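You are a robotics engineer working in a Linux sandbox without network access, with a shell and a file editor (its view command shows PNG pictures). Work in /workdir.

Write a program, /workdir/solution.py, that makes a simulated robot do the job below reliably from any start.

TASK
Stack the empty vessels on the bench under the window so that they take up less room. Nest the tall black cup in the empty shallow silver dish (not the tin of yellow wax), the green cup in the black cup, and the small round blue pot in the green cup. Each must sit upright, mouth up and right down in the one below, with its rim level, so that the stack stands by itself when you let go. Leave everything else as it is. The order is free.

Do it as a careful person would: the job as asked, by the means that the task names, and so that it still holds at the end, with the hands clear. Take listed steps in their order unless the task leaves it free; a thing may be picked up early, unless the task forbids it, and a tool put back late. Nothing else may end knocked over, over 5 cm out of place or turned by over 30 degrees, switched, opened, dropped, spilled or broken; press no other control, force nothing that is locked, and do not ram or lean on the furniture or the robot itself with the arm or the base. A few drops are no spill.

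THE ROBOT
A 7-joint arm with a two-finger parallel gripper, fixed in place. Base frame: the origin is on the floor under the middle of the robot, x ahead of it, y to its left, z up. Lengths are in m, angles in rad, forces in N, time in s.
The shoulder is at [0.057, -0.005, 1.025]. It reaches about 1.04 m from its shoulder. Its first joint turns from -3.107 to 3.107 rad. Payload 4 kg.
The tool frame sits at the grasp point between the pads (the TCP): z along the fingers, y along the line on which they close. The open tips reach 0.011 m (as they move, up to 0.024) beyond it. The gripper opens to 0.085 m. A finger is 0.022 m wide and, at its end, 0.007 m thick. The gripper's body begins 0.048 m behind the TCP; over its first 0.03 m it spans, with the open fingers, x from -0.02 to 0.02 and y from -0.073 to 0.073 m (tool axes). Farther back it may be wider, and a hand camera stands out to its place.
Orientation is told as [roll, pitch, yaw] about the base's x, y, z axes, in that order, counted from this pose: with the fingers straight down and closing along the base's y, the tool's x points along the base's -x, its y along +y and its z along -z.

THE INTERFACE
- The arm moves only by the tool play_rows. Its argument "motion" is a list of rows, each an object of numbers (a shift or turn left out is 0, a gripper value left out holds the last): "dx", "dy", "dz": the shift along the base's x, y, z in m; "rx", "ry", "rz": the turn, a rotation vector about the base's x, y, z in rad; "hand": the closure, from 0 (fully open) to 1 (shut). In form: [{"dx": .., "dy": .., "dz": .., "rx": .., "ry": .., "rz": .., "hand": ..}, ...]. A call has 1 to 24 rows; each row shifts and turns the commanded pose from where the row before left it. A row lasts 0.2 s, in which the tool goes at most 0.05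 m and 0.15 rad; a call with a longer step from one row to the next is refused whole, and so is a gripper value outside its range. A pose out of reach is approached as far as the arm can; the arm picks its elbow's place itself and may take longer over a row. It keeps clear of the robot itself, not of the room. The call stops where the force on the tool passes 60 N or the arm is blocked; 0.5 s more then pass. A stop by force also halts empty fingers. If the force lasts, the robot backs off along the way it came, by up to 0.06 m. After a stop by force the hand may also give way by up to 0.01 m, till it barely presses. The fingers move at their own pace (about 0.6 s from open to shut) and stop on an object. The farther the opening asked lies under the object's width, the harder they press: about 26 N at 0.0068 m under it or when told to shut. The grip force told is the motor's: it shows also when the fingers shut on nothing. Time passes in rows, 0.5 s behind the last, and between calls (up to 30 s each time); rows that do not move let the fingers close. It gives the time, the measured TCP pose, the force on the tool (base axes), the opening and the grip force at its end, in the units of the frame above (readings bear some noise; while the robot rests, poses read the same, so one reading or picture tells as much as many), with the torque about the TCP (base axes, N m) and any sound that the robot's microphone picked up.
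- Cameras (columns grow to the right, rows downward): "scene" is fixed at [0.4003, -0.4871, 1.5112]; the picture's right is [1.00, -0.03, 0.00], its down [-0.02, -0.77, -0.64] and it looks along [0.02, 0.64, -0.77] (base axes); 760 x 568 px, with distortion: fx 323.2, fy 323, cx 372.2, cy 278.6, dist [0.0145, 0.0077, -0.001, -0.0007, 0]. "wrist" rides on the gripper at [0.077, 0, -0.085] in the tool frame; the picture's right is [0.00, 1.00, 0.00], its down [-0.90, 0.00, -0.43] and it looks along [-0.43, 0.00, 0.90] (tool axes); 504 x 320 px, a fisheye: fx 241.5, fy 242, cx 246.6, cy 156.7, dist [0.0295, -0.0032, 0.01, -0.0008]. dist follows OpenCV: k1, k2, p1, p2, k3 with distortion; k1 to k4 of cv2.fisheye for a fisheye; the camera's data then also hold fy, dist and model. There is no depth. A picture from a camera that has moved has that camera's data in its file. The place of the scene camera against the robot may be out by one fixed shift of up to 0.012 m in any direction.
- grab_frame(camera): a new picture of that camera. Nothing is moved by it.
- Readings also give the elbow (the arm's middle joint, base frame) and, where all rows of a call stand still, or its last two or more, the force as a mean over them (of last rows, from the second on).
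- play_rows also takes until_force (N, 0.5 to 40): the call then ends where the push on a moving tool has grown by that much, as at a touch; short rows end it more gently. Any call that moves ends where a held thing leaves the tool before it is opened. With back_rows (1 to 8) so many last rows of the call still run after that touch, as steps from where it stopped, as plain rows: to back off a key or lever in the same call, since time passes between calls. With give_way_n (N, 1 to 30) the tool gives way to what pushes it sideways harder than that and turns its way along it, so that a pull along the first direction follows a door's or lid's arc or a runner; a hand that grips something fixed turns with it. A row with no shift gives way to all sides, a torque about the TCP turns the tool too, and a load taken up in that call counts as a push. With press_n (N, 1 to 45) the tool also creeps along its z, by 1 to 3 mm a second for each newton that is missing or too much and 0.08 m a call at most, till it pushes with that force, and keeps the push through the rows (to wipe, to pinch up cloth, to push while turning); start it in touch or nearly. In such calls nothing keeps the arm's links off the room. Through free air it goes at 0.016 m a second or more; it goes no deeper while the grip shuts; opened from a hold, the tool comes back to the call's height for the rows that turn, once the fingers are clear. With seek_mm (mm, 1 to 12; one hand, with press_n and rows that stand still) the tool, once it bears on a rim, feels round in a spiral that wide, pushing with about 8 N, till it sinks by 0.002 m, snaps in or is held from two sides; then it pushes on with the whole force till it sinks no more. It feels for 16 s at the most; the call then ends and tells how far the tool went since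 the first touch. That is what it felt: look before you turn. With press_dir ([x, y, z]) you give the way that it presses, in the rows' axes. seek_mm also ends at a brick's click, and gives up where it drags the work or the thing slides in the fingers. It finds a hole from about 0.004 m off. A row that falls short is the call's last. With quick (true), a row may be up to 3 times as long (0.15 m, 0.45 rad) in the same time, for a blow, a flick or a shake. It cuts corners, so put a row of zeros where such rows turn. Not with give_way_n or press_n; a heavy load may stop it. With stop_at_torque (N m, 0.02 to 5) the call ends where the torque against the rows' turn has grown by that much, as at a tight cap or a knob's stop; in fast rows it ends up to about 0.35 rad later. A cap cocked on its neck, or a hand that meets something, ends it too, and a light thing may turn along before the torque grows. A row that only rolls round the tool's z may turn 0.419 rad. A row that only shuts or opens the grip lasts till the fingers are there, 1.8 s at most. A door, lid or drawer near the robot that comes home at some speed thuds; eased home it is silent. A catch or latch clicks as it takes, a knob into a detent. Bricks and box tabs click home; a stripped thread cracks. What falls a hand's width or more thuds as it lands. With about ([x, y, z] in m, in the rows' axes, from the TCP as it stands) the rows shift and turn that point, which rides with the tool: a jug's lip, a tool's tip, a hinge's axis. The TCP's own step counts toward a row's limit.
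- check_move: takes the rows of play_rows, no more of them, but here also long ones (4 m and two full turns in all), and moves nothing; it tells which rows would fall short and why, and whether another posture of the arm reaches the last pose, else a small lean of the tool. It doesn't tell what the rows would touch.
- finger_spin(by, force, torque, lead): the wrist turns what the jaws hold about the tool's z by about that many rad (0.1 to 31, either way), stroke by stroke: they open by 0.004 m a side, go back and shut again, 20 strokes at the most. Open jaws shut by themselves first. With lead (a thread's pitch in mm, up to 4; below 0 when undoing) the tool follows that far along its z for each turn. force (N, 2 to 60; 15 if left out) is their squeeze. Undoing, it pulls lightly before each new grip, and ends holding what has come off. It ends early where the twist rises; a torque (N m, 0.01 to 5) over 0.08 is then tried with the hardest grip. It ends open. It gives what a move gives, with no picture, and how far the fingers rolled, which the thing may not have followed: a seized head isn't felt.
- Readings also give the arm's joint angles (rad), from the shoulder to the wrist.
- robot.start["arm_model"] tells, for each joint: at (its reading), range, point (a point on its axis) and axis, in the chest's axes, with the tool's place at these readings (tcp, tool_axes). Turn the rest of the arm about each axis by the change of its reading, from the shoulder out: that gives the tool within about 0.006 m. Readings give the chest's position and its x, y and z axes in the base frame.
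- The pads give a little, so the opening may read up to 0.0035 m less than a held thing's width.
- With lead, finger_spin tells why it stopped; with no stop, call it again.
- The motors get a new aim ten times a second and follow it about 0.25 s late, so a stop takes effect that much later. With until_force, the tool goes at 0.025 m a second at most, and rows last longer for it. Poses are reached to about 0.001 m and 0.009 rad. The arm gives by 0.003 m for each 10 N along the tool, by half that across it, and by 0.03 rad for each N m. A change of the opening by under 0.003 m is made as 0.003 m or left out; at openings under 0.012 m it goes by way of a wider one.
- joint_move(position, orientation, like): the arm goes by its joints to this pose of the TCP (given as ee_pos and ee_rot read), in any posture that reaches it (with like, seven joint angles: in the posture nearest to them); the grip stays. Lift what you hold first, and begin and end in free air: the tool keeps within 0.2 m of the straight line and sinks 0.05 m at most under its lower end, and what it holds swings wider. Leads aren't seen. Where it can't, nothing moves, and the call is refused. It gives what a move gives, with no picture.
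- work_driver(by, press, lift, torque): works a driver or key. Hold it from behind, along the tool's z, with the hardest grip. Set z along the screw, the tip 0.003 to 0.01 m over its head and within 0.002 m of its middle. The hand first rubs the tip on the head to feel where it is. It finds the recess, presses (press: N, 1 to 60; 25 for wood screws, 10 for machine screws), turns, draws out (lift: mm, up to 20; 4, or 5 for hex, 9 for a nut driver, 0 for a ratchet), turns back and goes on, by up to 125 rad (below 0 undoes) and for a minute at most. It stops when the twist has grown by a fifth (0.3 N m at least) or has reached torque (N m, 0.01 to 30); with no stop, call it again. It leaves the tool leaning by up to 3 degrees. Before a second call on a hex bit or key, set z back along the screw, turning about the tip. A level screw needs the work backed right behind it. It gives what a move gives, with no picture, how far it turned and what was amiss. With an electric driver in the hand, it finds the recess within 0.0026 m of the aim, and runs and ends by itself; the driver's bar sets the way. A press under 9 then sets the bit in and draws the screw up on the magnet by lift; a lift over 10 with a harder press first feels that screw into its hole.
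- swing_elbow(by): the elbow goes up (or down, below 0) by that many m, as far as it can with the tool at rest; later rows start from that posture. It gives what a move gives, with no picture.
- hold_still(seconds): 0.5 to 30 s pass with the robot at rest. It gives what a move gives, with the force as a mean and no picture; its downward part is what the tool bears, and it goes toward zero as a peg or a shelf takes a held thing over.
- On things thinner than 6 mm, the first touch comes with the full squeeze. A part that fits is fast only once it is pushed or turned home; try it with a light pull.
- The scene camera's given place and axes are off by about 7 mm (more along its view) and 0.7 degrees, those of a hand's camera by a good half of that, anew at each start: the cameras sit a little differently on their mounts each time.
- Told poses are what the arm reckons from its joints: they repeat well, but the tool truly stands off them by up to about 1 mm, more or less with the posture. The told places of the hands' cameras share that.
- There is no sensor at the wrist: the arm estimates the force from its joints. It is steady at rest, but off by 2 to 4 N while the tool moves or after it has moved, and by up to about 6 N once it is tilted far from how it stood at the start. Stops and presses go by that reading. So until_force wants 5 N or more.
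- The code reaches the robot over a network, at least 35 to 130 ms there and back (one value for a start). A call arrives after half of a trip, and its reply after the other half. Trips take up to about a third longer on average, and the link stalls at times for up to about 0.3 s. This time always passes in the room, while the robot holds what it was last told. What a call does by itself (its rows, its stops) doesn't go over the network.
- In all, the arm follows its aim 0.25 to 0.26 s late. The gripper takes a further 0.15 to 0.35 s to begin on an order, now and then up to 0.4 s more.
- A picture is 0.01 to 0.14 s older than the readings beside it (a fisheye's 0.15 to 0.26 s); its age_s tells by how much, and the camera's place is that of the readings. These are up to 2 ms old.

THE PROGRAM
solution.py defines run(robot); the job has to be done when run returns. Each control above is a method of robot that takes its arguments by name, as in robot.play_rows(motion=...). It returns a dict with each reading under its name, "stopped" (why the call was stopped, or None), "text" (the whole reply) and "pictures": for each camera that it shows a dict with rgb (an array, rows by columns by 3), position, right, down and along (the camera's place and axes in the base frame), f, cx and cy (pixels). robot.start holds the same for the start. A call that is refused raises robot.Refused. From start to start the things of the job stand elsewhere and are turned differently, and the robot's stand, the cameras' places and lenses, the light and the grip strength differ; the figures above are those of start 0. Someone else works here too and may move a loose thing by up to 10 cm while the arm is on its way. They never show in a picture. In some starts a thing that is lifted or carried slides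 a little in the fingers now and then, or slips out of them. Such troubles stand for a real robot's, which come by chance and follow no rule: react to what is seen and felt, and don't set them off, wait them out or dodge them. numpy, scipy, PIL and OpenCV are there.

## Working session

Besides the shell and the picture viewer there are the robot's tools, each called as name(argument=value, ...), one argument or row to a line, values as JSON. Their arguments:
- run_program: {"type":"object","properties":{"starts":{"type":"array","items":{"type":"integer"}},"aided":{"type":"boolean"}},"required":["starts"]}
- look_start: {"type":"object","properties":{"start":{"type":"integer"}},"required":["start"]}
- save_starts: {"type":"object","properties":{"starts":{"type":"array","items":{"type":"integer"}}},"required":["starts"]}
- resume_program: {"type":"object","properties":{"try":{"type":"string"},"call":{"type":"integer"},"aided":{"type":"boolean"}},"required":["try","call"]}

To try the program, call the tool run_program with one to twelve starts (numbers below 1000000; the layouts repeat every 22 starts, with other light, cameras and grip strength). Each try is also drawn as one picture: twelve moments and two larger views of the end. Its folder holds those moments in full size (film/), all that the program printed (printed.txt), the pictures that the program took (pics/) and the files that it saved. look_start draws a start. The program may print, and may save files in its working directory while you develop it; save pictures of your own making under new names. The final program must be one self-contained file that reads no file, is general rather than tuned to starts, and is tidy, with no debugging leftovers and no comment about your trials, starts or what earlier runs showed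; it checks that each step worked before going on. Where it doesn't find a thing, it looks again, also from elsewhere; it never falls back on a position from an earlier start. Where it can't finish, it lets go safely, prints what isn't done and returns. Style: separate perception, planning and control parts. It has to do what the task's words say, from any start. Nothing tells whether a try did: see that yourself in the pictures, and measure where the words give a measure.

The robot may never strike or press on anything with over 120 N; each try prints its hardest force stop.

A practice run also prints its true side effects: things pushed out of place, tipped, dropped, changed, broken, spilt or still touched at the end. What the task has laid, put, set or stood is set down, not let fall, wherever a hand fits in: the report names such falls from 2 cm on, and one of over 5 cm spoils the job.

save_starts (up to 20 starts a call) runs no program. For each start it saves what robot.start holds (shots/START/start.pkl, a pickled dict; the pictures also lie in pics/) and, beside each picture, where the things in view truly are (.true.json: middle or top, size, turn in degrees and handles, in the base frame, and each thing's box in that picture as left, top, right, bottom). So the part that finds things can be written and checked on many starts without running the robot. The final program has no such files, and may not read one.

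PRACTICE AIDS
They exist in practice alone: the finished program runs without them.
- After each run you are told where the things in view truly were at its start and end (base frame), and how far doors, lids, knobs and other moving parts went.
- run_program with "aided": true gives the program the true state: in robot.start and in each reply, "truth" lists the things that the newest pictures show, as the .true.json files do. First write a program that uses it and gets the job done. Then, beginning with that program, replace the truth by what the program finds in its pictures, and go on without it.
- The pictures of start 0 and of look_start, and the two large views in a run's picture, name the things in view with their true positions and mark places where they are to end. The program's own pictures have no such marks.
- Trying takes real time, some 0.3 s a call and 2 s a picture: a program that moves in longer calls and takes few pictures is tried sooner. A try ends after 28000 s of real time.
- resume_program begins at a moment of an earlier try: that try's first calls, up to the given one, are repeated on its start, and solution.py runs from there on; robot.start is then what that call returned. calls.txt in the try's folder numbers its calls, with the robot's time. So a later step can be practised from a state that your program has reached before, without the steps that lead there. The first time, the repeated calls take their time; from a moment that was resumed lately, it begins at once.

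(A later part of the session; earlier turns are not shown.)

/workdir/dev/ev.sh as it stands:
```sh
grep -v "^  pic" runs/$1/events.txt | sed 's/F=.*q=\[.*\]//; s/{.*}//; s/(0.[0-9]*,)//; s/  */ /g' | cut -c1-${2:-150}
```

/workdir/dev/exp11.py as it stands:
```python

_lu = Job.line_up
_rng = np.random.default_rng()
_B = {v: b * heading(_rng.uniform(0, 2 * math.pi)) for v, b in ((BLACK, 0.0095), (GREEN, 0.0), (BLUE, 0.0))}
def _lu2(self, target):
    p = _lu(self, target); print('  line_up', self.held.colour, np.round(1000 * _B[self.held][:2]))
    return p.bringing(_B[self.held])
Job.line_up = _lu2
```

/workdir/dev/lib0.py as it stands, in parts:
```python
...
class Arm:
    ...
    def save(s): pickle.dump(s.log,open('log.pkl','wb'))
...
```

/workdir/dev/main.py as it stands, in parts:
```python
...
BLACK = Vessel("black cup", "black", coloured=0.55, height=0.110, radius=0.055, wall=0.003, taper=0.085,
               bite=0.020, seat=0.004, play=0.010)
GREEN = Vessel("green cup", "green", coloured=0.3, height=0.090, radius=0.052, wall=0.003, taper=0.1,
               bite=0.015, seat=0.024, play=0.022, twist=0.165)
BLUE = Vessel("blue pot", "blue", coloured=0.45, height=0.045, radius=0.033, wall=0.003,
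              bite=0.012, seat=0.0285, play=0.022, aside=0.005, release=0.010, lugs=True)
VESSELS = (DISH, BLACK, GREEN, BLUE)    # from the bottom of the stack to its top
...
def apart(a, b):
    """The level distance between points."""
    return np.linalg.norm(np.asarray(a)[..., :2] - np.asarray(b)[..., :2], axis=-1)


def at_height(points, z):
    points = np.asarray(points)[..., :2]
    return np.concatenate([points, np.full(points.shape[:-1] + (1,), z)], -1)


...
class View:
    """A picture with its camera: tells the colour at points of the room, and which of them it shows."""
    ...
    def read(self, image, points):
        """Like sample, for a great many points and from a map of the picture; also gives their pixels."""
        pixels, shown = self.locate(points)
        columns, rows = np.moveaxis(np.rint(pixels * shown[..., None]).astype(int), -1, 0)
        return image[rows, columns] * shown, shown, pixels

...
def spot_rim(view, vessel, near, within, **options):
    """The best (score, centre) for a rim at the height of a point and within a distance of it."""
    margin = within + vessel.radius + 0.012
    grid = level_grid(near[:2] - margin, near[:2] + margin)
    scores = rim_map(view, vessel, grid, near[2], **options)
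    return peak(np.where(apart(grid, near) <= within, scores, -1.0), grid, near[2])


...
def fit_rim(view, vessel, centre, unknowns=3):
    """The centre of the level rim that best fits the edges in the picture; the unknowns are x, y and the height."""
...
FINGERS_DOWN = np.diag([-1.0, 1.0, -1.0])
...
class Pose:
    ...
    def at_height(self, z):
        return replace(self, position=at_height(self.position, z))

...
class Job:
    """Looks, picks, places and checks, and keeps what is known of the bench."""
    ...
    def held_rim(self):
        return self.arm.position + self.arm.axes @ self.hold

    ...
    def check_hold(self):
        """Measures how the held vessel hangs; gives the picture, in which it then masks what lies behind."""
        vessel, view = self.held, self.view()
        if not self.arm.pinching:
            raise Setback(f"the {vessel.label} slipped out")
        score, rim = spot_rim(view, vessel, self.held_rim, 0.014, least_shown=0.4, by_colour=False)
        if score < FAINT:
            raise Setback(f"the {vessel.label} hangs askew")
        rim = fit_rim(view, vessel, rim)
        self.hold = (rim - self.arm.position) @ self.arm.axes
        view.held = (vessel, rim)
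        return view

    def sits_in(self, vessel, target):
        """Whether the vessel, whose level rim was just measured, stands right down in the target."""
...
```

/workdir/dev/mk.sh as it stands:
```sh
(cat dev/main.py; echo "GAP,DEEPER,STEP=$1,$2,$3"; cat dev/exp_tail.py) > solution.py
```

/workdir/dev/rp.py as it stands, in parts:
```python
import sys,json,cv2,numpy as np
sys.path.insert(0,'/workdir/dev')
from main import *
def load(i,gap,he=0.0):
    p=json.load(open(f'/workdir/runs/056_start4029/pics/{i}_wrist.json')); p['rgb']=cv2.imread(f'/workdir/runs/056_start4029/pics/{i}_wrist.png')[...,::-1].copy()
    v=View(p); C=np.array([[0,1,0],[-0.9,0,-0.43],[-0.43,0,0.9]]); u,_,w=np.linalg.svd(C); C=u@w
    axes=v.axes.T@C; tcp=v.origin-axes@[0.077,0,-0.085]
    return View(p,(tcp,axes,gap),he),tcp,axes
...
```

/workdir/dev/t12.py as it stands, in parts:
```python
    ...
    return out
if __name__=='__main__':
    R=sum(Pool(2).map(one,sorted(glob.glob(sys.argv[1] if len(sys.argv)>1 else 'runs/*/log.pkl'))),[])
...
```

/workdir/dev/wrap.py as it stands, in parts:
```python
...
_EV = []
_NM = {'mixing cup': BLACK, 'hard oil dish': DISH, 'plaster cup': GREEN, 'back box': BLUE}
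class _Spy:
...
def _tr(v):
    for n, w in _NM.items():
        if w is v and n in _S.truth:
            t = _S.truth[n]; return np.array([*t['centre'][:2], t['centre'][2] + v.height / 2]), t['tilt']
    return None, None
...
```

```bash
cd /workdir && cp dev/main_v5.py solution.py; sh dev/ev.sh 060_start131 135 | grep -v "spot_rim" | sed -n '/^place/,$p' | awk '/^place/{n++} n==1 || n==3' | cut -c1-150 | head -120
```

```text
place ['silver'] truth silver[0.372 0.354 0.936]/0 black[0.108 0.548 1.03 ]/1 green[0.446 0.214 0.99 ]/0 blue[ 0.646 -0.003 0.946]/0
 play_rows t=57.9 p=[0.3954, 0.3031, 1.0729] r=[-0.085, -0.004, -2.791] gap=0.0057 gf=24.2 
 fit_rim black [0.3733 0.3544 1.0672] 0.00 () err=[-3.7 1.4 -1.8] tilt=1
 fit_rim silver [0.3706 0.352 0.936 ] 0.00 () err=[-1.4 -2. 0. ] tilt=0
 play_rows t=58.8 p=[0.3856, 0.2955, 1.073] r=[-0.082, 0.0, -2.792] gap=0.0057 gf=24.4 
 play_rows t=60.7 p=[0.3862, 0.295, 1.0497] r=[-0.082, -0.002, -2.791] gap=0.0057 gf=24.5 stopped in row 5: the force on the tool chang
 play_rows t=61.6 p=[0.3861, 0.2951, 1.0736] r=[-0.093, 0.004, -2.791] gap=0.0057 gf=24.3 
 play_rows t=62.4 p=[0.3932, 0.3017, 1.0725] r=[-0.079, -0.002, -2.791] gap=0.0057 gf=24.6 
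 fit_rim black [0.3715 0.3516 1.0676] 0.00 () err=[-3.5 0.6 -1.4] tilt=1
 fit_rim silver [0.369 0.3539 0.936 ] 0.00 () err=[-3. -0.1 0. ] tilt=0
 play_rows t=63.3 p=[0.3828, 0.3023, 1.0741] r=[-0.089, 0.003, -2.791] gap=0.0057 gf=24.5 
 play_rows t=65.2 p=[0.3834, 0.303, 1.0491] r=[-0.089, 0.003, -2.791] gap=0.0057 gf=24.4 stopped in row 5: the force on the tool change
 play_rows t=66.2 p=[0.3825, 0.3017, 1.0724] r=[-0.084, -0.005, -2.791] gap=0.0057 gf=23.8 
 play_rows t=67.0 p=[0.3919, 0.3036, 1.0732] r=[-0.084, -0.002, -2.791] gap=0.0057 gf=24.4 
 fit_rim black [0.3708 0.3528 1.069 ] 0.00 () err=[-2.2 -0.2 -1. ] tilt=1
 fit_rim silver [0.3694 0.3531 0.936 ] 0.00 () err=[-2.6 0.1 0. ] tilt=0
 play_rows t=67.8 p=[0.3859, 0.2922, 1.073] r=[-0.084, 0.007, -2.791] gap=0.0057 gf=24.7 
 play_rows t=69.8 p=[0.3862, 0.2923, 1.0494] r=[-0.084, 0.005, -2.791] gap=0.0057 gf=24.2 stopped in row 5: the force on the tool chang
 play_rows t=70.7 p=[0.3856, 0.2916, 1.0733] r=[-0.087, -0.009, -2.789] gap=0.0057 gf=24.1 
 play_rows t=71.5 p=[0.3913, 0.3046, 1.0721] r=[-0.082, 0.002, -2.789] gap=0.0057 gf=24.3 
 fit_rim black [0.3702 0.3536 1.0682] 0.00 () err=[-2.8 0.6 -0.8] tilt=1
 fit_rim silver [0.369 0.353 0.936] 0.00 () err=[-3. 0. 0.] tilt=0
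 play_rows t=72.4 p=[0.3781, 0.2955, 1.072] r=[-0.082, 0.004, -2.789] gap=0.0057 gf=24.6 
 play_rows t=74.3 p=[0.3783, 0.2956, 1.0495] r=[-0.084, 0.002, -2.789] gap=0.0057 gf=24.3 stopped in row 5: the force on the tool chang
 play_rows t=75.4 p=[0.3776, 0.2957, 1.0724] r=[-0.09, -0.002, -2.789] gap=0.0057 gf=23.7 
 play_rows t=76.2 p=[0.3909, 0.3041, 1.0707] r=[-0.08, 0.002, -2.789] gap=0.0057 gf=24.3 
 fit_rim black [0.3696 0.3532 1.0663] 0.00 () err=[-2.4 0.2 -0.7] tilt=1
 fit_rim silver [0.3692 0.3529 0.936 ] 0.00 () err=[-1.8 -1.1 0. ] tilt=0
 play_rows t=77.1 p=[0.3891, 0.2988, 1.0712] r=[-0.087, 0.0, -2.789] gap=0.0057 gf=24.2 
 play_rows t=79.0 p=[0.3889, 0.2991, 1.0492] r=[-0.087, 0.0, -2.789] gap=0.0057 gf=24.1 stopped in row 5: the force on the tool changed
 play_rows t=80.0 p=[0.3892, 0.2997, 1.0707] r=[-0.087, 0.0, -2.78] gap=0.0057 gf=24.4 
recover [] truth silver[0.371 0.353 0.936]/0 black[0.37 0.348 1.067]/1 green[0.446 0.214 0.99 ]/0 blue[ 0.646 -0.003 0.946]/0
set_down [] truth silver[0.371 0.353 0.936]/0 black[0.37 0.348 1.067]/1 green[0.446 0.214 0.99 ]/0 blue[ 0.646 -0.003 0.946]/0
 play_rows t=83.4 p=[0.1007, 0.4957, 1.034] r=[-0.085, -0.004, 3.021] gap=0.0057 gf=24.4 
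 play_rows t=85.2 p=[0.1008, 0.4957, 1.0137] r=[-0.086, 0.0, 3.021] gap=0.0057 gf=23.8 stopped in row 4: the force on the tool changed 
let_go ['black'] truth silver[0.371 0.353 0.936]/0 black[0.107 0.548 1.01 ]/0 green[0.446 0.214 0.99 ]/0 blue[ 0.646 -0.003 0.946]/0
 play_rows t=86.8 p=[0.1009, 0.4956, 1.014] r=[-0.087, 0.0, 3.021] gap=0.0147 gf=0.1 
 play_rows t=88.4 p=[0.101, 0.4954, 1.1007] r=[-0.087, 0.0, 3.021] gap=0.0147 gf=0.1 
inspect ['silver'] truth silver[0.371 0.353 0.936]/0 black[0.107 0.547 1.01 ]/0 green[0.446 0.214 0.99 ]/0 blue[ 0.646 -0.003 0.946]/0
 play_rows t=92.1 p=[0.4195, 0.3339, 1.0796] r=[0.005, -0.002, 1.19] gap=0.03 gf=0.1 
 fit_rim silver [0.3687 0.3536 0.936 ] 0.00 () err=[-2.3 0.6 0. ] tilt=0
inspect ['black'] truth silver[0.371 0.353 0.936]/0 black[0.107 0.547 1.01 ]/0 green[0.446 0.214 0.99 ]/0 blue[ 0.646 -0.003 0.946]/0
 play_rows t=96.4 p=[0.1128, 0.4979, 1.1195] r=[-0.082, 0.005, -2.953] gap=0.03 gf=0.0 
 fit_rim black [0.1047 0.5477 1.0084] 0.00 () err=[-2.3 0.7 -1.6] tilt=0
pick ['black'] truth silver[0.371 0.353 0.936]/0 black[0.107 0.547 1.01 ]/0 green[0.446 0.214 0.99 ]/0 blue[ 0.646 -0.003 0.946]/0
 play_rows t=97.5 p=[0.1164, 0.4917, 1.064] r=[-0.089, -0.002, -2.957] gap=0.03 gf=0.0 
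 fit_rim black [0.1042 0.5473 1.0108] 0.00 () err=[-2.8 0.3 0.8] tilt=0
 play_rows t=98.4 p=[0.1136, 0.4943, 1.0457] r=[-0.089, -0.002, -2.957] gap=0.03 gf=0.0 
 play_rows t=100.2 p=[0.1147, 0.4951, 1.0142] r=[-0.082, 0.003, -2.957] gap=0.03 gf=0.0 
 play_rows t=101.4 p=[0.1141, 0.4959, 1.0143] r=[-0.084, 0.002, -2.957] gap=0.0033 gf=21.5 
 play_rows t=102.3 p=[0.1139, 0.4949, 1.0342] r=[-0.082, 0.003, -2.957] gap=0.0033 gf=21.3 
 fit_rim black [0.1002 0.5476 1.0282] 0.00 () err=[-3.8 1.6 -1.8] tilt=1
place ['silver'] truth silver[0.369 0.354 0.936]/0 black[0.098 0.545 1.031]/0 green[0.446 0.214 0.99 ]/0 blue[ 0.646 -0.003 0.946]/0
 play_rows t=154.2 p=[0.393, 0.3043, 1.0724] r=[-0.087, -0.004, -2.791] gap=0.0039 gf=22.4 
 fit_rim black [0.3707 0.354 1.0674] 0.00 () err=[-3.3 1. -1.6] tilt=0
 fit_rim silver [0.3679 0.3541 0.936 ] 0.00 () err=[-1.1 0.1 0. ] tilt=0
 play_rows t=155.1 p=[0.3831, 0.2979, 1.0723] r=[-0.089, 0.005, -2.782] gap=0.0039 gf=22.5 
 play_rows t=157.0 p=[0.3843, 0.2989, 1.0491] r=[-0.089, 0.005, -2.782] gap=0.0039 gf=22.2 stopped in row 5: the force on the tool chan
 play_rows t=158.0 p=[0.3832, 0.2977, 1.073] r=[-0.084, -0.002, -2.781] gap=0.0039 gf=22.9 
 play_rows t=158.8 p=[0.3906, 0.3044, 1.0724] r=[-0.082, -0.004, -2.789] gap=0.0039 gf=23.0 
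 fit_rim black [0.3693 0.3545 1.0687] 0.00 () err=[-1.7 2.5 -0.3] tilt=2
 fit_rim silver [0.3658 0.3552 0.936 ] 0.00 () err=[-3.2 1.2 0. ] tilt=0
 play_rows t=159.7 p=[0.3793, 0.3033, 1.0726] r=[-0.085, 0.005, -2.789] gap=0.0039 gf=21.9 
 play_rows t=161.7 p=[0.381, 0.3046, 1.0472] r=[-0.084, 0.005, -2.782] gap=0.0036 gf=22.5 stopped in row 5: the force on the tool chang
 play_rows t=162.7 p=[0.3787, 0.3039, 1.0731] r=[-0.087, -0.005, -2.782] gap=0.0036 gf=22.4 
 play_rows t=163.5 p=[0.3885, 0.3035, 1.0708] r=[-0.082, 0.005, -2.791] gap=0.0036 gf=22.2 
 fit_rim black [0.3734 0.3437 1.0759] 0.00 () err=[ 7.4 -6.3 7.9] tilt=6
 fit_rim silver [0.3681 0.3437 0.936 ] 0.00 () err=[ 7.1 -8.3 0. ] tilt=0
 play_rows t=164.3 p=[0.3785, 0.2924, 1.0709] r=[-0.084, -0.004, -2.782] gap=0.0036 gf=22.7 
 play_rows t=166.2 p=[0.3787, 0.2926, 1.0499] r=[-0.084, -0.005, -2.782] gap=0.0036 gf=22.3 stopped in row 4: the force on the tool cha
 play_rows t=167.2 p=[0.3788, 0.291, 1.0713] r=[-0.087, 0.003, -2.782] gap=0.0036 gf=22.1 
 play_rows t=168.5 p=[0.3827, 0.3039, 1.0618] r=[-0.083, 0.0, -2.8] gap=0.0036 gf=21.9 
 fit_rim black [0.3699 0.341 1.0693] 0.00 () err=[ 9.9 -9. 10.3] tilt=7
 fit_rim silver [0.3675 0.3439 0.936 ] 0.00 () err=[ 6.5 -8.1 0. ] tilt=0
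 play_rows t=169.4 p=[0.3678, 0.2981, 1.0621] r=[-0.083, 0.002, -2.8] gap=0.0036 gf=22.3 
 play_rows t=171.0 p=[0.3681, 0.298, 1.0476] r=[-0.083, 0.0, -2.8] gap=0.0036 gf=21.8 stopped in row 3: the force on the tool changed b
 play_rows t=171.8 p=[0.3675, 0.2989, 1.0617] r=[-0.094, 0.002, -2.791] gap=0.0036 gf=21.7 
 play_rows t=172.6 p=[0.3808, 0.3061, 1.0598] r=[-0.082, -0.002, -2.8] gap=0.0036 gf=22.3 
 fit_rim black [0.3749 0.3373 1.0741] 0.00 () err=[ 17.9 -14.7 16.1] tilt=8
 fit_rim silver [0.3686 0.3392 0.936 ] 0.00 () err=[ 7.6 -13.8 0. ] tilt=0
 play_rows t=173.4 p=[0.3723, 0.3061, 1.0605] r=[-0.082, 0.0, -2.8] gap=0.0036 gf=21.7 
 play_rows t=175.2 p=[0.373, 0.3062, 1.0435] r=[-0.091, 0.004, -2.801] gap=0.0036 gf=22.0 stopped in row 4: the force on the tool chang
 play_rows t=176.1 p=[0.3727, 0.306, 1.0607] r=[-0.086, -0.004, -2.802] gap=0.0036 gf=22.1 
recover [] truth silver[0.357 0.356 0.936]/0 black[0.347 0.352 1.06 ]/10 green[0.446 0.214 0.99 ]/0 blue[ 0.646 -0.003 0.946]/0
set_down [] truth silver[0.357 0.356 0.936]/0 black[0.347 0.352 1.06 ]/10 green[0.446 0.214 0.99 ]/0 blue[ 0.646 -0.003 0.946]/0
 play_rows t=179.7 p=[0.1156, 0.494, 1.0454] r=[-0.089, 0.014, -2.848] gap=0.0033 gf=21.2 
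 play_rows t=180.9 p=[0.1139, 0.4955, 1.0417] r=[-0.087, 0.003, -2.847] gap=0.0027 gf=21.4 stopped in row 2: the force on the tool chan
let_go ['black'] truth silver[0.141 0.534 0.936]/0 black[0.099 0.545 1.048]/1 green[0.446 0.214 0.99 ]/0 blue[ 0.646 -0.003 0.946]/0
 play_rows t=182.0 p=[0.1145, 0.4954, 1.0428] r=[-0.082, -0.003, -2.846] gap=0.0147 gf=0.1 
 play_rows t=183.2 p=[0.1143, 0.4946, 1.0993] r=[-0.082, -0.003, -2.846] gap=0.0147 gf=0.1 
inspect ['silver'] truth silver[0.141 0.534 0.936]/0 black[0.097 0.549 1.046]/0 green[0.446 0.214 0.99 ]/0 blue[ 0.646 -0.003 0.946]/0
 play_rows t=187.5 p=[0.4202, 0.3263, 1.08] r=[0.003, -0.003, 1.277] gap=0.03 gf=0.0 
 play_rows t=190.2 p=[0.3408, 0.3652, 1.0863] r=[0.002, 0.003, 2.416] gap=0.03 gf=0.1 
survey [] truth silver[0.141 0.534 0.936]/0 black[0.097 0.549 1.046]/0 green[0.446 0.214 0.99 ]/0 blue[ 0.646 -0.003 0.946]/0
 play_rows t=193.8 p=[0.353, -0.0981, 1.0862] r=[-0.002, -0.002, 1.138] gap=0.03 gf=0.1 
 play_rows t=195.4 p=[0.3533, -0.0967, 1.2203] r=[0.002, 0.003, 1.263] gap=0.03 gf=0.1 
 play_rows t=196.3 p=[0.3608, -0.0676, 1.2203] r=[0.003, 0.003, 1.375] gap=0.03 gf=0.0 
 play_rows t=198.6 p=[0.2491, -0.2472, 1.2195] r=[-0.004, -0.005, 0.7] gap=0.03 gf=0.2 
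 play_rows t=199.4 p=[0.25, -0.248, 1.2204] r=[-0.003, -0.003, 0.675] gap=0.03 gf=0.1 
 play_rows t=201.4 p=[0.3201, -0.17, 1.2206] r=[0.002, 0.002, 1.009] gap=0.03 gf=0.1 
 play_rows t=202.7 p=[0.3596, -0.0699, 1.2192] r=[0.003, 0.009, 1.358] gap=0.03 gf=0.2 
 play_rows t=203.9 p=[0.3647, 0.0345, 1.2201] r=[0.0, -0.002, 1.7] gap=0.03 gf=0.2 
 play_rows t=205.2 p=[0.3331, 0.1355, 1.2202] r=[0.0, 0.0, 2.042] gap=0.03 gf=0.1 
 play_rows t=207.2 p=[0.2703, 0.2205, 1.2201] r=[-0.002, -0.004, 2.382] gap=0.03 gf=0.1 
 play_rows t=208.4 p=[0.1815, 0.279, 1.2197] r=[0.002, 0.004, 2.732] gap=0.03 gf=0.1 
 play_rows t=211.7 p=[0.0787, 0.3039, 1.2197] r=[-0.004, -0.002, 3.065] gap=0.03 gf=0.1 
 play_rows t=213.7 p=[0.1833, 0.2789, 1.2202] r=[0.004, -0.007, 2.726] gap=0.03 gf=0.1 
 joint_move t=218.2 p=[0.1825, 0.2795, 1.2207] r=[-0.002, 0.004, 2.726] gap=0.03 gf=0.2 
stand_up ['silver'] truth silver[0.141 0.534 0.936]/0 black[0.097 0.549 1.046]/0 green[0.446 0.214 0.99 ]/0 blue[ 0.646 -0.003 0.946]/0
 lying silver 8 views 0.32 tilt 0 dir 313 err [ 2. -23. 36.]
recover [] truth silver[0.141 0.534 0.936]/0 black[0.097 0.549 1.046]/0 green[0.446 0.214 0.99 ]/0 blue[ 0.646 -0.003 0.946]/0
 play_rows t=226.5 p=[0.1826, 0.2797, 1.2204] r=[-0.002, 0.004, 2.726] gap=0.03 gf=0.1 
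 play_rows t=227.3 p=[0.1826, 0.2797, 1.2204] r=[-0.002, 0.004, 2.726] gap=0.03 gf=0.0 
 play_rows t=228.1 p=[0.1827, 0.2781, 1.2209] r=[-0.005, -0.006, 2.718] gap=0.03 gf=0.0 
```

View /workdir/runs/060_start131/film.png

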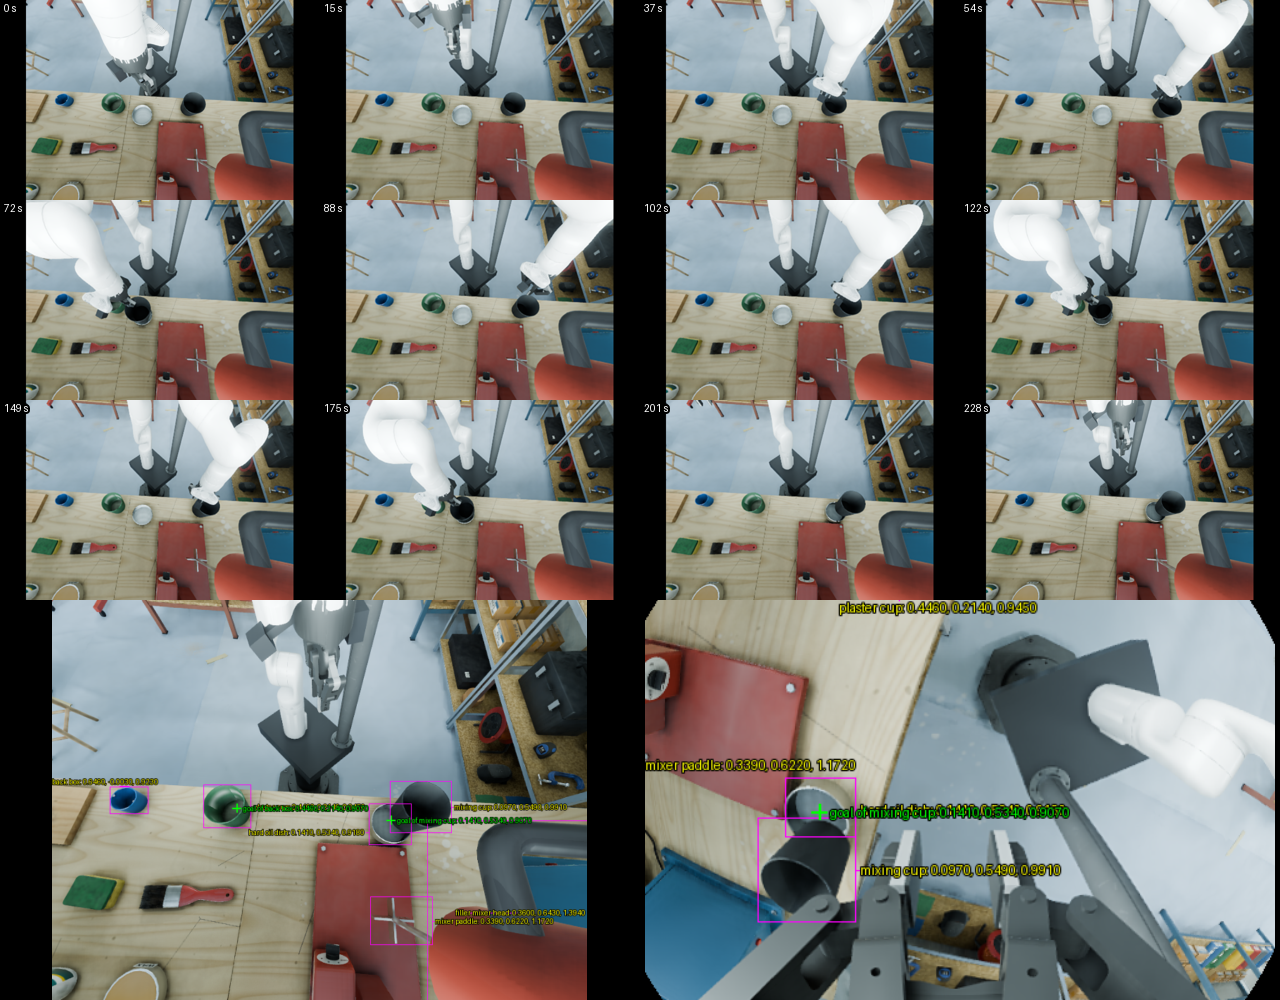

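```bash
cd /workdir && cat > dev/hz.py <<'E'
import sys,glob,pickle,re,numpy as np
sys.path.insert(0,'/workdir/dev')
from main import *
import main
NM={'mixing cup':BLACK,'plaster cup':GREEN,'back box':BLUE}
def one(f):
    out=[]
    try: log=pickle.load(open(f,'rb'))
    except Exception: return out
    def mk(e,he=0):
        ax=Rotation.from_euler('xyz',e['rot']).as_matrix()@FINGERS_DOWN
        return View(e['pic'],(e['p'],ax,e['gap']),he),ax
    # camera offset from close looks at standing cups
    offs=[]
    for e in log:
        if e['cam']=='wrist' and e['tag'].startswith('glance pick'):
            for n in ('mixing cup','plaster cup'):
                t=e['truth'].get(n); v=NM[n]
                if t and t['tilt']==0 and abs(t['centre'][2]+v.height/2-v.standing)<0.002:
                    r=np.array([*t['centre'][:2],v.standing])
                    if apart(r,e['p'])<0.07:
                        view,ax=mk(e); s,c=spot_rim(view,v,r,0.015)
                        if s>0.7: d=fit_rim(view,v,c)-r; offs.append([*(d@ax)[:2],d[2]])
    if len(offs)<2: return out
    off=np.median(offs,0)
    for e in log:
        if e['cam']=='wrist' and e['tag'].startswith('check_hold line_up') and 0.0012<e['gap']<0.013:
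            for n,v in NM.items():
                t=e['truth'].get(n)
                if not t or t['tilt']>2: continue
                r=np.array([*t['centre'][:2],t['centre'][2]+v.height/2])
                if abs(r[2]-e['p'][2])>0.025 or apart(r,e['p'])>0.065 or r[2]<v.nested+0.03: continue
                view,ax=mk(e,off[2]); exp=r+at_height(ax@[off[0],off[1],0],0)
                s,c=spot_rim(view,v,exp,0.014,least_shown=0.4,by_colour=False)
                if s<0.5: continue
                a=fit_rim(view,v,c)-exp; b=fit_rim(view,v,c,2)-exp
                out.append([VESSELS.index(v),*(a@ax)[:2],a[2],*(b@ax)[:2]])
    return out
if __name__=='__main__':
    from multiprocessing import Pool
    fs=sorted(glob.glob('/workdir/runs/*/log.pkl'))
    with Pool(4) as p: o=np.array(sum(p.map(one,fs),[]))
    np.save('/workdir/dev/hz.npy',o)
    for k in (1,2,3):
        q=o[o[:,0]==k][:,1:]*1000
        print(VESSELS[k].label,len(q),'z pct',np.percentile(q[:,2],[1,5,25,50,75,95,99]).round(1))
        print('  3 unknowns: mean',q[:,:2].mean(0).round(1),'lat pct',np.percentile(np.hypot(*q[:,:2].T),[50,75,90,97,100]).round(1))
        print('  2 unknowns: mean',q[:,3:].mean(0).round(1),'lat pct',np.percentile(np.hypot(*q[:,3:].T),[50,75,90,97,100]).round(1))
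        hi=q[q[:,2]>4]; print('  high:',len(hi),np.hypot(*hi[:,:2].T).round(0),np.hypot(*hi[:,3:].T).round(0))
E
nproc; time OMP_NUM_THREADS=1 python3 dev/hz.py
```

```text
2
black cup 139 z pct [-3.  -2.4 -1.2 -0.4  0.2  2.4  9.4]
  3 unknowns: mean [ 0.1 -0.5] lat pct [1.7 2.4 3.3 4.7 9.4]
  2 unknowns: mean [ 0.1 -0.5] lat pct [ 1.4  2.1  3.2  5.2 17.1]
  high: 4 [2. 3. 3. 9.] [17. 11. 10.  5.]
green cup 105 z pct [-4.  -2.8 -1.6 -0.8  0.   1.6  3.5]
  3 unknowns: mean [ 0.2 -0.2] lat pct [1.6 2.2 2.8 3.8 4.5]
  2 unknowns: mean [ 0.4 -0.4] lat pct [1.4 2.  2.4 2.9 5.1]
  high: 0 [] []
blue pot 3 z pct [-0.8 -0.7 -0.4  0.   0.4  0.7  0.8]
  3 unknowns: mean [1.  0.3] lat pct [2.1 2.2 2.2 2.2 2.2]
  2 unknowns: mean [0.9 0.5] lat pct [1.8 2.1 2.2 2.3 2.3]
  high: 0 [] []
real	0m9.626s
user	0m14.050s
sys	0m2.902s
```

```bash
cd /workdir && python3 - <<'E'
p='dev/main.py'
s=open(p).read()
def rep(a,b):
    global s
    assert s.count(a)==1,(a,s.count(a))
    s=s.replace(a,b)
rep('''        self.hold = (rim - self.arm.position) @ self.arm.axes
        view.held = (vessel, rim)
''','''        view.held = (vessel, rim)
        height = min(rim[2], self.held_rim[2])      # it can't climb in the fingers, though a tilted rim seems to
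        self.hold = (at_height(rim, height) - self.arm.position) @ self.arm.axes
''')
open(p,'w').write(s)
E
awk 'length>120{print FNR": "length}' dev/main.py
sed -i 's/(BLACK, 0.0095), (GREEN, 0.0), (BLUE, 0.0)/(BLACK, 0.011), (GREEN, 0.0), (BLUE, 0.0)/; s/; print(.  line_up.*$/; _N.append(1)/' dev/exp11.py
cat >> dev/exp11.py <<'E'
_N = []
_pl = Job.place
def _pl2(self, target):
    _N.clear(); v = self.held
    try: _pl(self, target)
    finally:
        if v is BLACK:
            print('  tries', len(_N), 'bias', np.round(1000 * _B[v][:2]), 'tilt', _tr(v)[1]); _B[v] = _B[v] * 0.8
Job.place = _pl2
E
cat dev/main.py dev/wrap.py dev/exp11.py > solution.py && python3 -c "import solution"
```

```text
(no output)
```

run_program(
  starts=[131,132,133,134,135,136],
  aided=true,
)

```text
start 131: the program ran to its end; ended at 129 s after 96 calls; force stops 0; side effects: none; picture: runs/061_start131/film.png
truly, at the start (base frame, m): mixing cup middle [0.146, 0.495, 0.955], turned 107.0 degrees; hard oil dish middle [0.372, 0.354, 0.918], turned -124.0 degrees; plaster cup middle [0.446, 0.214, 0.945], turned 92.0 degrees; back box middle [0.646, -0.003, 0.923], turned 123.0 degrees; mixer paddle middle [0.339, 0.622, 1.172], turned to 0.0 degrees (shut 0.0, open 360.0); filler mixer head middle [0.36, 0.643, 1.394], slid to 0.0 (shut 0.0, open 0.17); filler mixer speed dial middle [0.458, 0.631, 0.98], turned to 0.0 degrees (shut 0.0, open 150.0)
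truly, at the end (base frame, m): mixing cup middle [0.368, 0.35, 0.959], turned 113.0 degrees; hard oil dish middle [0.37, 0.353, 0.918], turned -124.0 degrees; plaster cup middle [0.368, 0.35, 0.969], turned 113.0 degrees; back box middle [0.366, 0.352, 0.951], turned 107.0 degrees; mixer paddle middle [0.339, 0.622, 1.172], turned to 0.0 degrees (shut 0.0, open 360.0); oil brush middle [0.658, 0.318, 0.908], turned -41.0 degrees
truly, parts that move: mixer paddle turns from 0 (shut) to 360 (open) degrees: 0 at the start, 0 to 0 on the way, 0 at the end; filler mixer head slides from 0 (shut) to 170 (open) mm: 0 at the start, 0 to 0 on the way, 0 at the end; filler mixer speed dial turns from 0 (shut) to 150 (open) degrees: 0 at the start, 0 to 0 on the way, 0 at the end; paint shaker stop button slides from 0 (shut) to 3 (open) mm: -0 at the start, -0 to -0 on the way, -0 at the end
  tries 5 bias [10. -4.] tilt 0
Done: the black cup in the silver dish.
Done: the green cup in the black cup.
Done: the blue pot in the green cup.
t 129.1 pics 27

start 132: the program ran to its end; ended at 172 s after 126 calls; force stops 0; side effects: none; picture: runs/061_start132/film.png
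truly, at the start (base frame, m): mixing cup middle [0.403, 0.228, 0.955], turned -121.0 degrees; hard oil dish middle [0.527, -0.022, 0.918], turned 0.0 degrees; plaster cup middle [0.412, -0.215, 0.945], turned -74.0 degrees; back box middle [0.375, -0.348, 0.923], turned -123.0 degrees; mixer paddle middle [0.63, 0.2, 1.172], turned to 0.0 degrees (shut 0.0, open 360.0); oil brush middle [0.64, -0.24, 0.908], turned -86.0 degrees
truly, at the end (base frame, m): mixing cup middle [0.527, -0.026, 0.959], turned -128.0 degrees; hard oil dish middle [0.528, -0.022, 0.918], turned 1.0 degrees; plaster cup middle [0.526, -0.026, 0.969], turned -25.0 degrees; back box middle [0.526, -0.024, 0.951], turned -125.0 degrees; mixer paddle middle [0.63, 0.2, 1.172], turned to 0.0 degrees (shut 0.0, open 360.0); oil brush middle [0.64, -0.24, 0.908], turned -86.0 degrees; filler mixer speed dial middle [0.72, 0.122, 0.98], turned to 0.0 degrees (shut 0.0, open 150.0)
truly, parts that move: mixer paddle turns from 0 (shut) to 360 (open) degrees: 0 at the start, 0 to 0 on the way, 0 at the end; filler mixer head slides from 0 (shut) to 170 (open) mm: 0 at the start, 0 to 0 on the way, 0 at the end; filler mixer speed dial turns from 0 (shut) to 150 (open) degrees: 0 at the start, 0 to 0 on the way, 0 at the end
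  tries 5 bias [ -2. -11.] tilt 0
Trying again: the black cup does not go into the silver dish.
  tries 2 bias [-2. -9.] tilt 0
Done: the black cup in the silver dish.
Done: the green cup in the black cup.
Done: the blue pot in the green cup.
t 172.1 pics 33

start 133: the program ran to its end; ended at 186 s after 151 calls; force stops 0; side effects: none; picture: runs/061_start133/film.png
truly, at the start (base frame, m): mixing cup middle [0.31, 0.424, 0.955], turned -114.0 degrees; hard oil dish middle [0.247, 0.279, 0.918], turned -46.0 degrees; plaster cup middle [0.433, 0.127, 0.945], turned -121.0 degrees; back box middle [0.585, -0.018, 0.923], turned -47.0 degrees; mixer paddle middle [0.198, 0.622, 1.172], turned to 0.0 degrees (shut 0.0, open 360.0); filler mixer head middle [0.219, 0.643, 1.394], slid to 0.0 (shut 0.0, open 0.17); filler mixer speed dial middle [0.317, 0.631, 0.98], turned to 0.0 degrees (shut 0.0, open 150.0); oil brush middle [0.516, 0.318, 0.908], turned -41.0 degrees
truly, at the end (base frame, m): mixing cup middle [0.249, 0.273, 0.959], turned -103.0 degrees; hard oil dish middle [0.247, 0.275, 0.918], turned -48.0 degrees; plaster cup middle [0.249, 0.272, 0.969], turned -77.0 degrees; back box middle [0.241, 0.274, 0.951], turned -69.0 degrees; oil brush middle [0.516, 0.318, 0.908], turned -41.0 degrees; mixer paddle middle [0.198, 0.622, 1.172], turned to 0.0 degrees (shut 0.0, open 360.0); filler mixer speed dial middle [0.317, 0.631, 0.98], turned to 0.0 degrees (shut 0.0, open 150.0)
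truly, parts that move: mixer paddle turns from 0 (shut) to 360 (open) degrees: 0 at the start, 0 to 0 on the way, 0 at the end; filler mixer head slides from 0 (shut) to 170 (open) mm: 0 at the start, 0 to 0 on the way, 0 at the end; filler mixer speed dial turns from 0 (shut) to 150 (open) degrees: 0 at the start, 0 to 0 on the way, 0 at the end; glass cleaner spray trigger turns from 0 (shut) to 20 (open) degrees: -0 at the start, -0 to -0 on the way, -0 at the end
Trying again: the fingers missed the black cup.
  tries 5 bias [-10.   5.] tilt 2
Trying again: the black cup does not go into the silver dish.
  tries 4 bias [-8.  4.] tilt 0
Trying again: the blue pot slid to the finger tips.
Done: the black cup in the silver dish.
Done: the green cup in the black cup.
Done: the blue pot in the green cup.
t 185.8 pics 40

start 134: the program ran to its end; ended at 190 s after 138 calls; force stops 0; side effects: none; picture: runs/061_start134/film.png
truly, at the start (base frame, m): mixing cup middle [0.359, 0.295, 0.955], turned 42.0 degrees; hard oil dish middle [0.467, 0.404, 0.918], turned -31.0 degrees; plaster cup middle [0.67, 0.116, 0.945], turned 40.0 degrees; back box middle [0.689, -0.028, 0.923], turned 105.0 degrees; mixer paddle middle [0.339, 0.622, 1.172], turned to 0.0 degrees (shut 0.0, open 360.0)
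truly, at the end (base frame, m): mixing cup middle [0.465, 0.405, 0.959], turned 43.0 degrees; hard oil dish middle [0.468, 0.406, 0.918], turned -30.0 degrees; plaster cup middle [0.465, 0.405, 0.969], turned 68.0 degrees; back box middle [0.466, 0.405, 0.951], turned 159.0 degrees; oil brush middle [0.658, 0.318, 0.908], turned -41.0 degrees; mixer paddle middle [0.339, 0.622, 1.172], turned to 0.0 degrees (shut 0.0, open 360.0)
truly, parts that move: mixer paddle turns from 0 (shut) to 360 (open) degrees: 0 at the start, 0 to 0 on the way, 0 at the end; filler mixer speed dial turns from 0 (shut) to 150 (open) degrees: 0 at the start, 0 to 0 on the way, 0 at the end; glass cleaner spray trigger turns from 0 (shut) to 20 (open) degrees: -0 at the start, -0 to -0 on the way, -0 at the end; filler mixer head slides from 0 (shut) to 170 (open) mm: 0 at the start, 0 to 0 on the way, 0 at the end
  tries 5 bias [  3. -11.] tilt 1
Trying again: the black cup does not go into the silver dish.
  tries 0 bias [ 3. -8.] tilt 0
Trying again: stopped in row 7: the held thing left the tool; the commanded pose is now the measured one.
    leaning black 0.80 tilt 3/0 dir 116 err [ 5. -1.  3.]
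  tries 2 bias [ 2. -7.] tilt 0
Done: the black cup in the silver dish.
Done: the green cup in the black cup.
Done: the blue pot in the green cup.
t 189.7 pics 38

start 135: the program ran to its end; ended at 196 s after 155 calls; force stops 0; side effects: none; picture: runs/061_start135/film.png
truly, at the start (base frame, m): mixing cup middle [0.421, 0.371, 0.955], turned 135.0 degrees; hard oil dish middle [0.384, 0.112, 0.918], turned 8.0 degrees; plaster cup middle [0.432, -0.053, 0.945], turned -73.0 degrees; back box middle [0.379, -0.276, 0.923], turned -153.0 degrees; mixer paddle middle [0.63, 0.3, 1.172], turned to 0.0 degrees (shut 0.0, open 360.0); filler mixer head middle [0.659, 0.3, 1.394], slid to 0.0 (shut 0.0, open 0.17)
truly, at the end (base frame, m): mixing cup middle [0.382, 0.118, 0.959], turned 0.0 degrees; hard oil dish middle [0.383, 0.116, 0.918], turned 7.0 degrees; plaster cup middle [0.383, 0.118, 0.969], turned -26.0 degrees; back box middle [0.379, 0.117, 0.951], turned -115.0 degrees; mixer paddle middle [0.63, 0.3, 1.172], turned to 0.0 degrees (shut 0.0, open 360.0); filler mixer speed dial middle [0.72, 0.222, 0.98], turned to 0.0 degrees (shut 0.0, open 150.0); oil brush middle [0.64, -0.14, 0.908], turned -86.0 degrees
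truly, parts that move: mixer paddle turns from 0 (shut) to 360 (open) degrees: 0 at the start, 0 to 0 on the way, 0 at the end; filler mixer head slides from 0 (shut) to 170 (open) mm: 0 at the start, 0 to 0 on the way, 0 at the end; filler mixer speed dial turns from 0 (shut) to 150 (open) degrees: 0 at the start, 0 to 0 on the way, 0 at the end; paint shaker stop button slides from 0 (shut) to 3 (open) mm: -0 at the start, -0 to -0 on the way, -0 at the end; paint shaker timer dial turns from 0 (shut) to 120 (open) degrees: 0 at the start, 0 to 0 on the way, 0 at the end; paint shaker start button slides from 0 (shut) to 3 (open) mm: -0 at the start, -0 to -0 on the way, -0 at the end
Trying again: the black cup slid to the finger tips.
  tries 5 bias [11. -2.] tilt 1
Trying again: the black cup does not go into the silver dish.
  tries 5 bias [ 9. -2.] tilt 0
Done: the black cup in the silver dish.
Done: the green cup in the black cup.
Done: the blue pot in the green cup.
t 195.8 pics 39

start 136: the program ran to its end; ended at 238 s after 189 calls; force stops 0; side effects: none; picture: runs/061_start136/film.png
truly, at the start (base frame, m): mixing cup middle [0.061, 0.641, 0.955], turned 131.0 degrees; hard oil dish middle [0.354, 0.329, 0.918], turned 165.0 degrees; plaster cup middle [0.503, 0.243, 0.945], turned -47.0 degrees; back box middle [0.576, 0.071, 0.923], turned 60.0 degrees; mixer paddle middle [0.339, 0.622, 1.172], turned to 0.0 degrees (shut 0.0, open 360.0); filler mixer head middle [0.36, 0.643, 1.394], slid to 0.0 (shut 0.0, open 0.17)
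truly, at the end (base frame, m): mixing cup middle [0.351, 0.328, 0.959], turned 97.0 degrees; hard oil dish middle [0.351, 0.33, 0.918], turned 164.0 degrees; plaster cup middle [0.35, 0.328, 0.969], turned -32.0 degrees; back box middle [0.348, 0.328, 0.951], turned 91.0 degrees; mixer paddle middle [0.339, 0.622, 1.172], turned to 0.0 degrees (shut 0.0, open 360.0); oil brush middle [0.658, 0.318, 0.908], turned -41.0 degrees
truly, parts that move: mixer paddle turns from 0 (shut) to 360 (open) degrees: 0 at the start, 0 to 0 on the way, 0 at the end; filler mixer head slides from 0 (shut) to 170 (open) mm: 0 at the start, 0 to 0 on the way, 0 at the end; filler mixer speed dial turns from 0 (shut) to 150 (open) degrees: 0 at the start, 0 to 0 on the way, 0 at the end; paint shaker timer dial turns from 0 (shut) to 120 (open) degrees: 0 at the start, 0 to 0 on the way, 0 at the end; paint shaker stop button slides from 0 (shut) to 3 (open) mm: -0 at the start, -0 to -0 on the way, -0 at the end; paint shaker start button slides from 0 (shut) to 3 (open) mm: -0 at the start, -0 to -0 on the way, -0 at the end
  tries 5 bias [10. -3.] tilt 1
Trying again: the black cup does not go into the silver dish.
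  tries 5 bias [ 8. -3.] tilt 0
Trying again: the black cup does not go into the silver dish.
  tries 5 bias [ 7. -2.] tilt 0
Trying again: stopped in row 9: the held thing left the tool; the commanded pose is now the measured one.
Done: the black cup in the silver dish.
Done: the green cup in the black cup.
Done: the blue pot in the green cup.
t 237.8 pics 48
```

```bash
cd /workdir && cp dev/main.py solution.py && cp dev/main.py dev/main_v6.py && diff dev/main_v5.py solution.py; python3 -c "import solution"
```

```text
630a631
> NUDGES = 0.006 * np.array([(0, 0, 0), (0, 1, 0), (0, -1, 0), (1, 0, 0), (-1, 0, 0)])    # to the aim, in tool axes
893d893
<         self.hold = (rim - self.arm.position) @ self.arm.axes
894a895,896
>         height = min(rim[2], self.held_rim[2])      # it can't climb in the fingers, though a tilted rim seems to
>         self.hold = (at_height(rim, height) - self.arm.position) @ self.arm.axes
972,973c974,975
<     def line_up(self, target, aside):
<         """Brings the held vessel just over the target's mouth; gives the pose that seats it, so far off the middle."""
---
>     def line_up(self, target):
>         """Brings the held vessel just over the target's mouth; gives the pose that seats it."""
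984c986
<         return self.holding_pose(self.place_in_stack(vessel) - aside * grip.side, grip)
---
>         return self.holding_pose(self.place_in_stack(vessel) - vessel.aside * grip.side, grip)
987c989
<         """Lowers the held vessel into the target until it bears, and lets go."""
---
>         """Lowers the held vessel into the target until it bears, and lets go; tries beside that if it meets the rim."""
989,990c991,992
<         for sag in (0.0, 0.003, 0.006):     # a vessel that sags in the pinch has its foot towards the fingers
<             seated = self.line_up(target, vessel.aside + sag)
---
>         for nudge in NUDGES:
>             seated = self.line_up(target).bringing(nudge)
```

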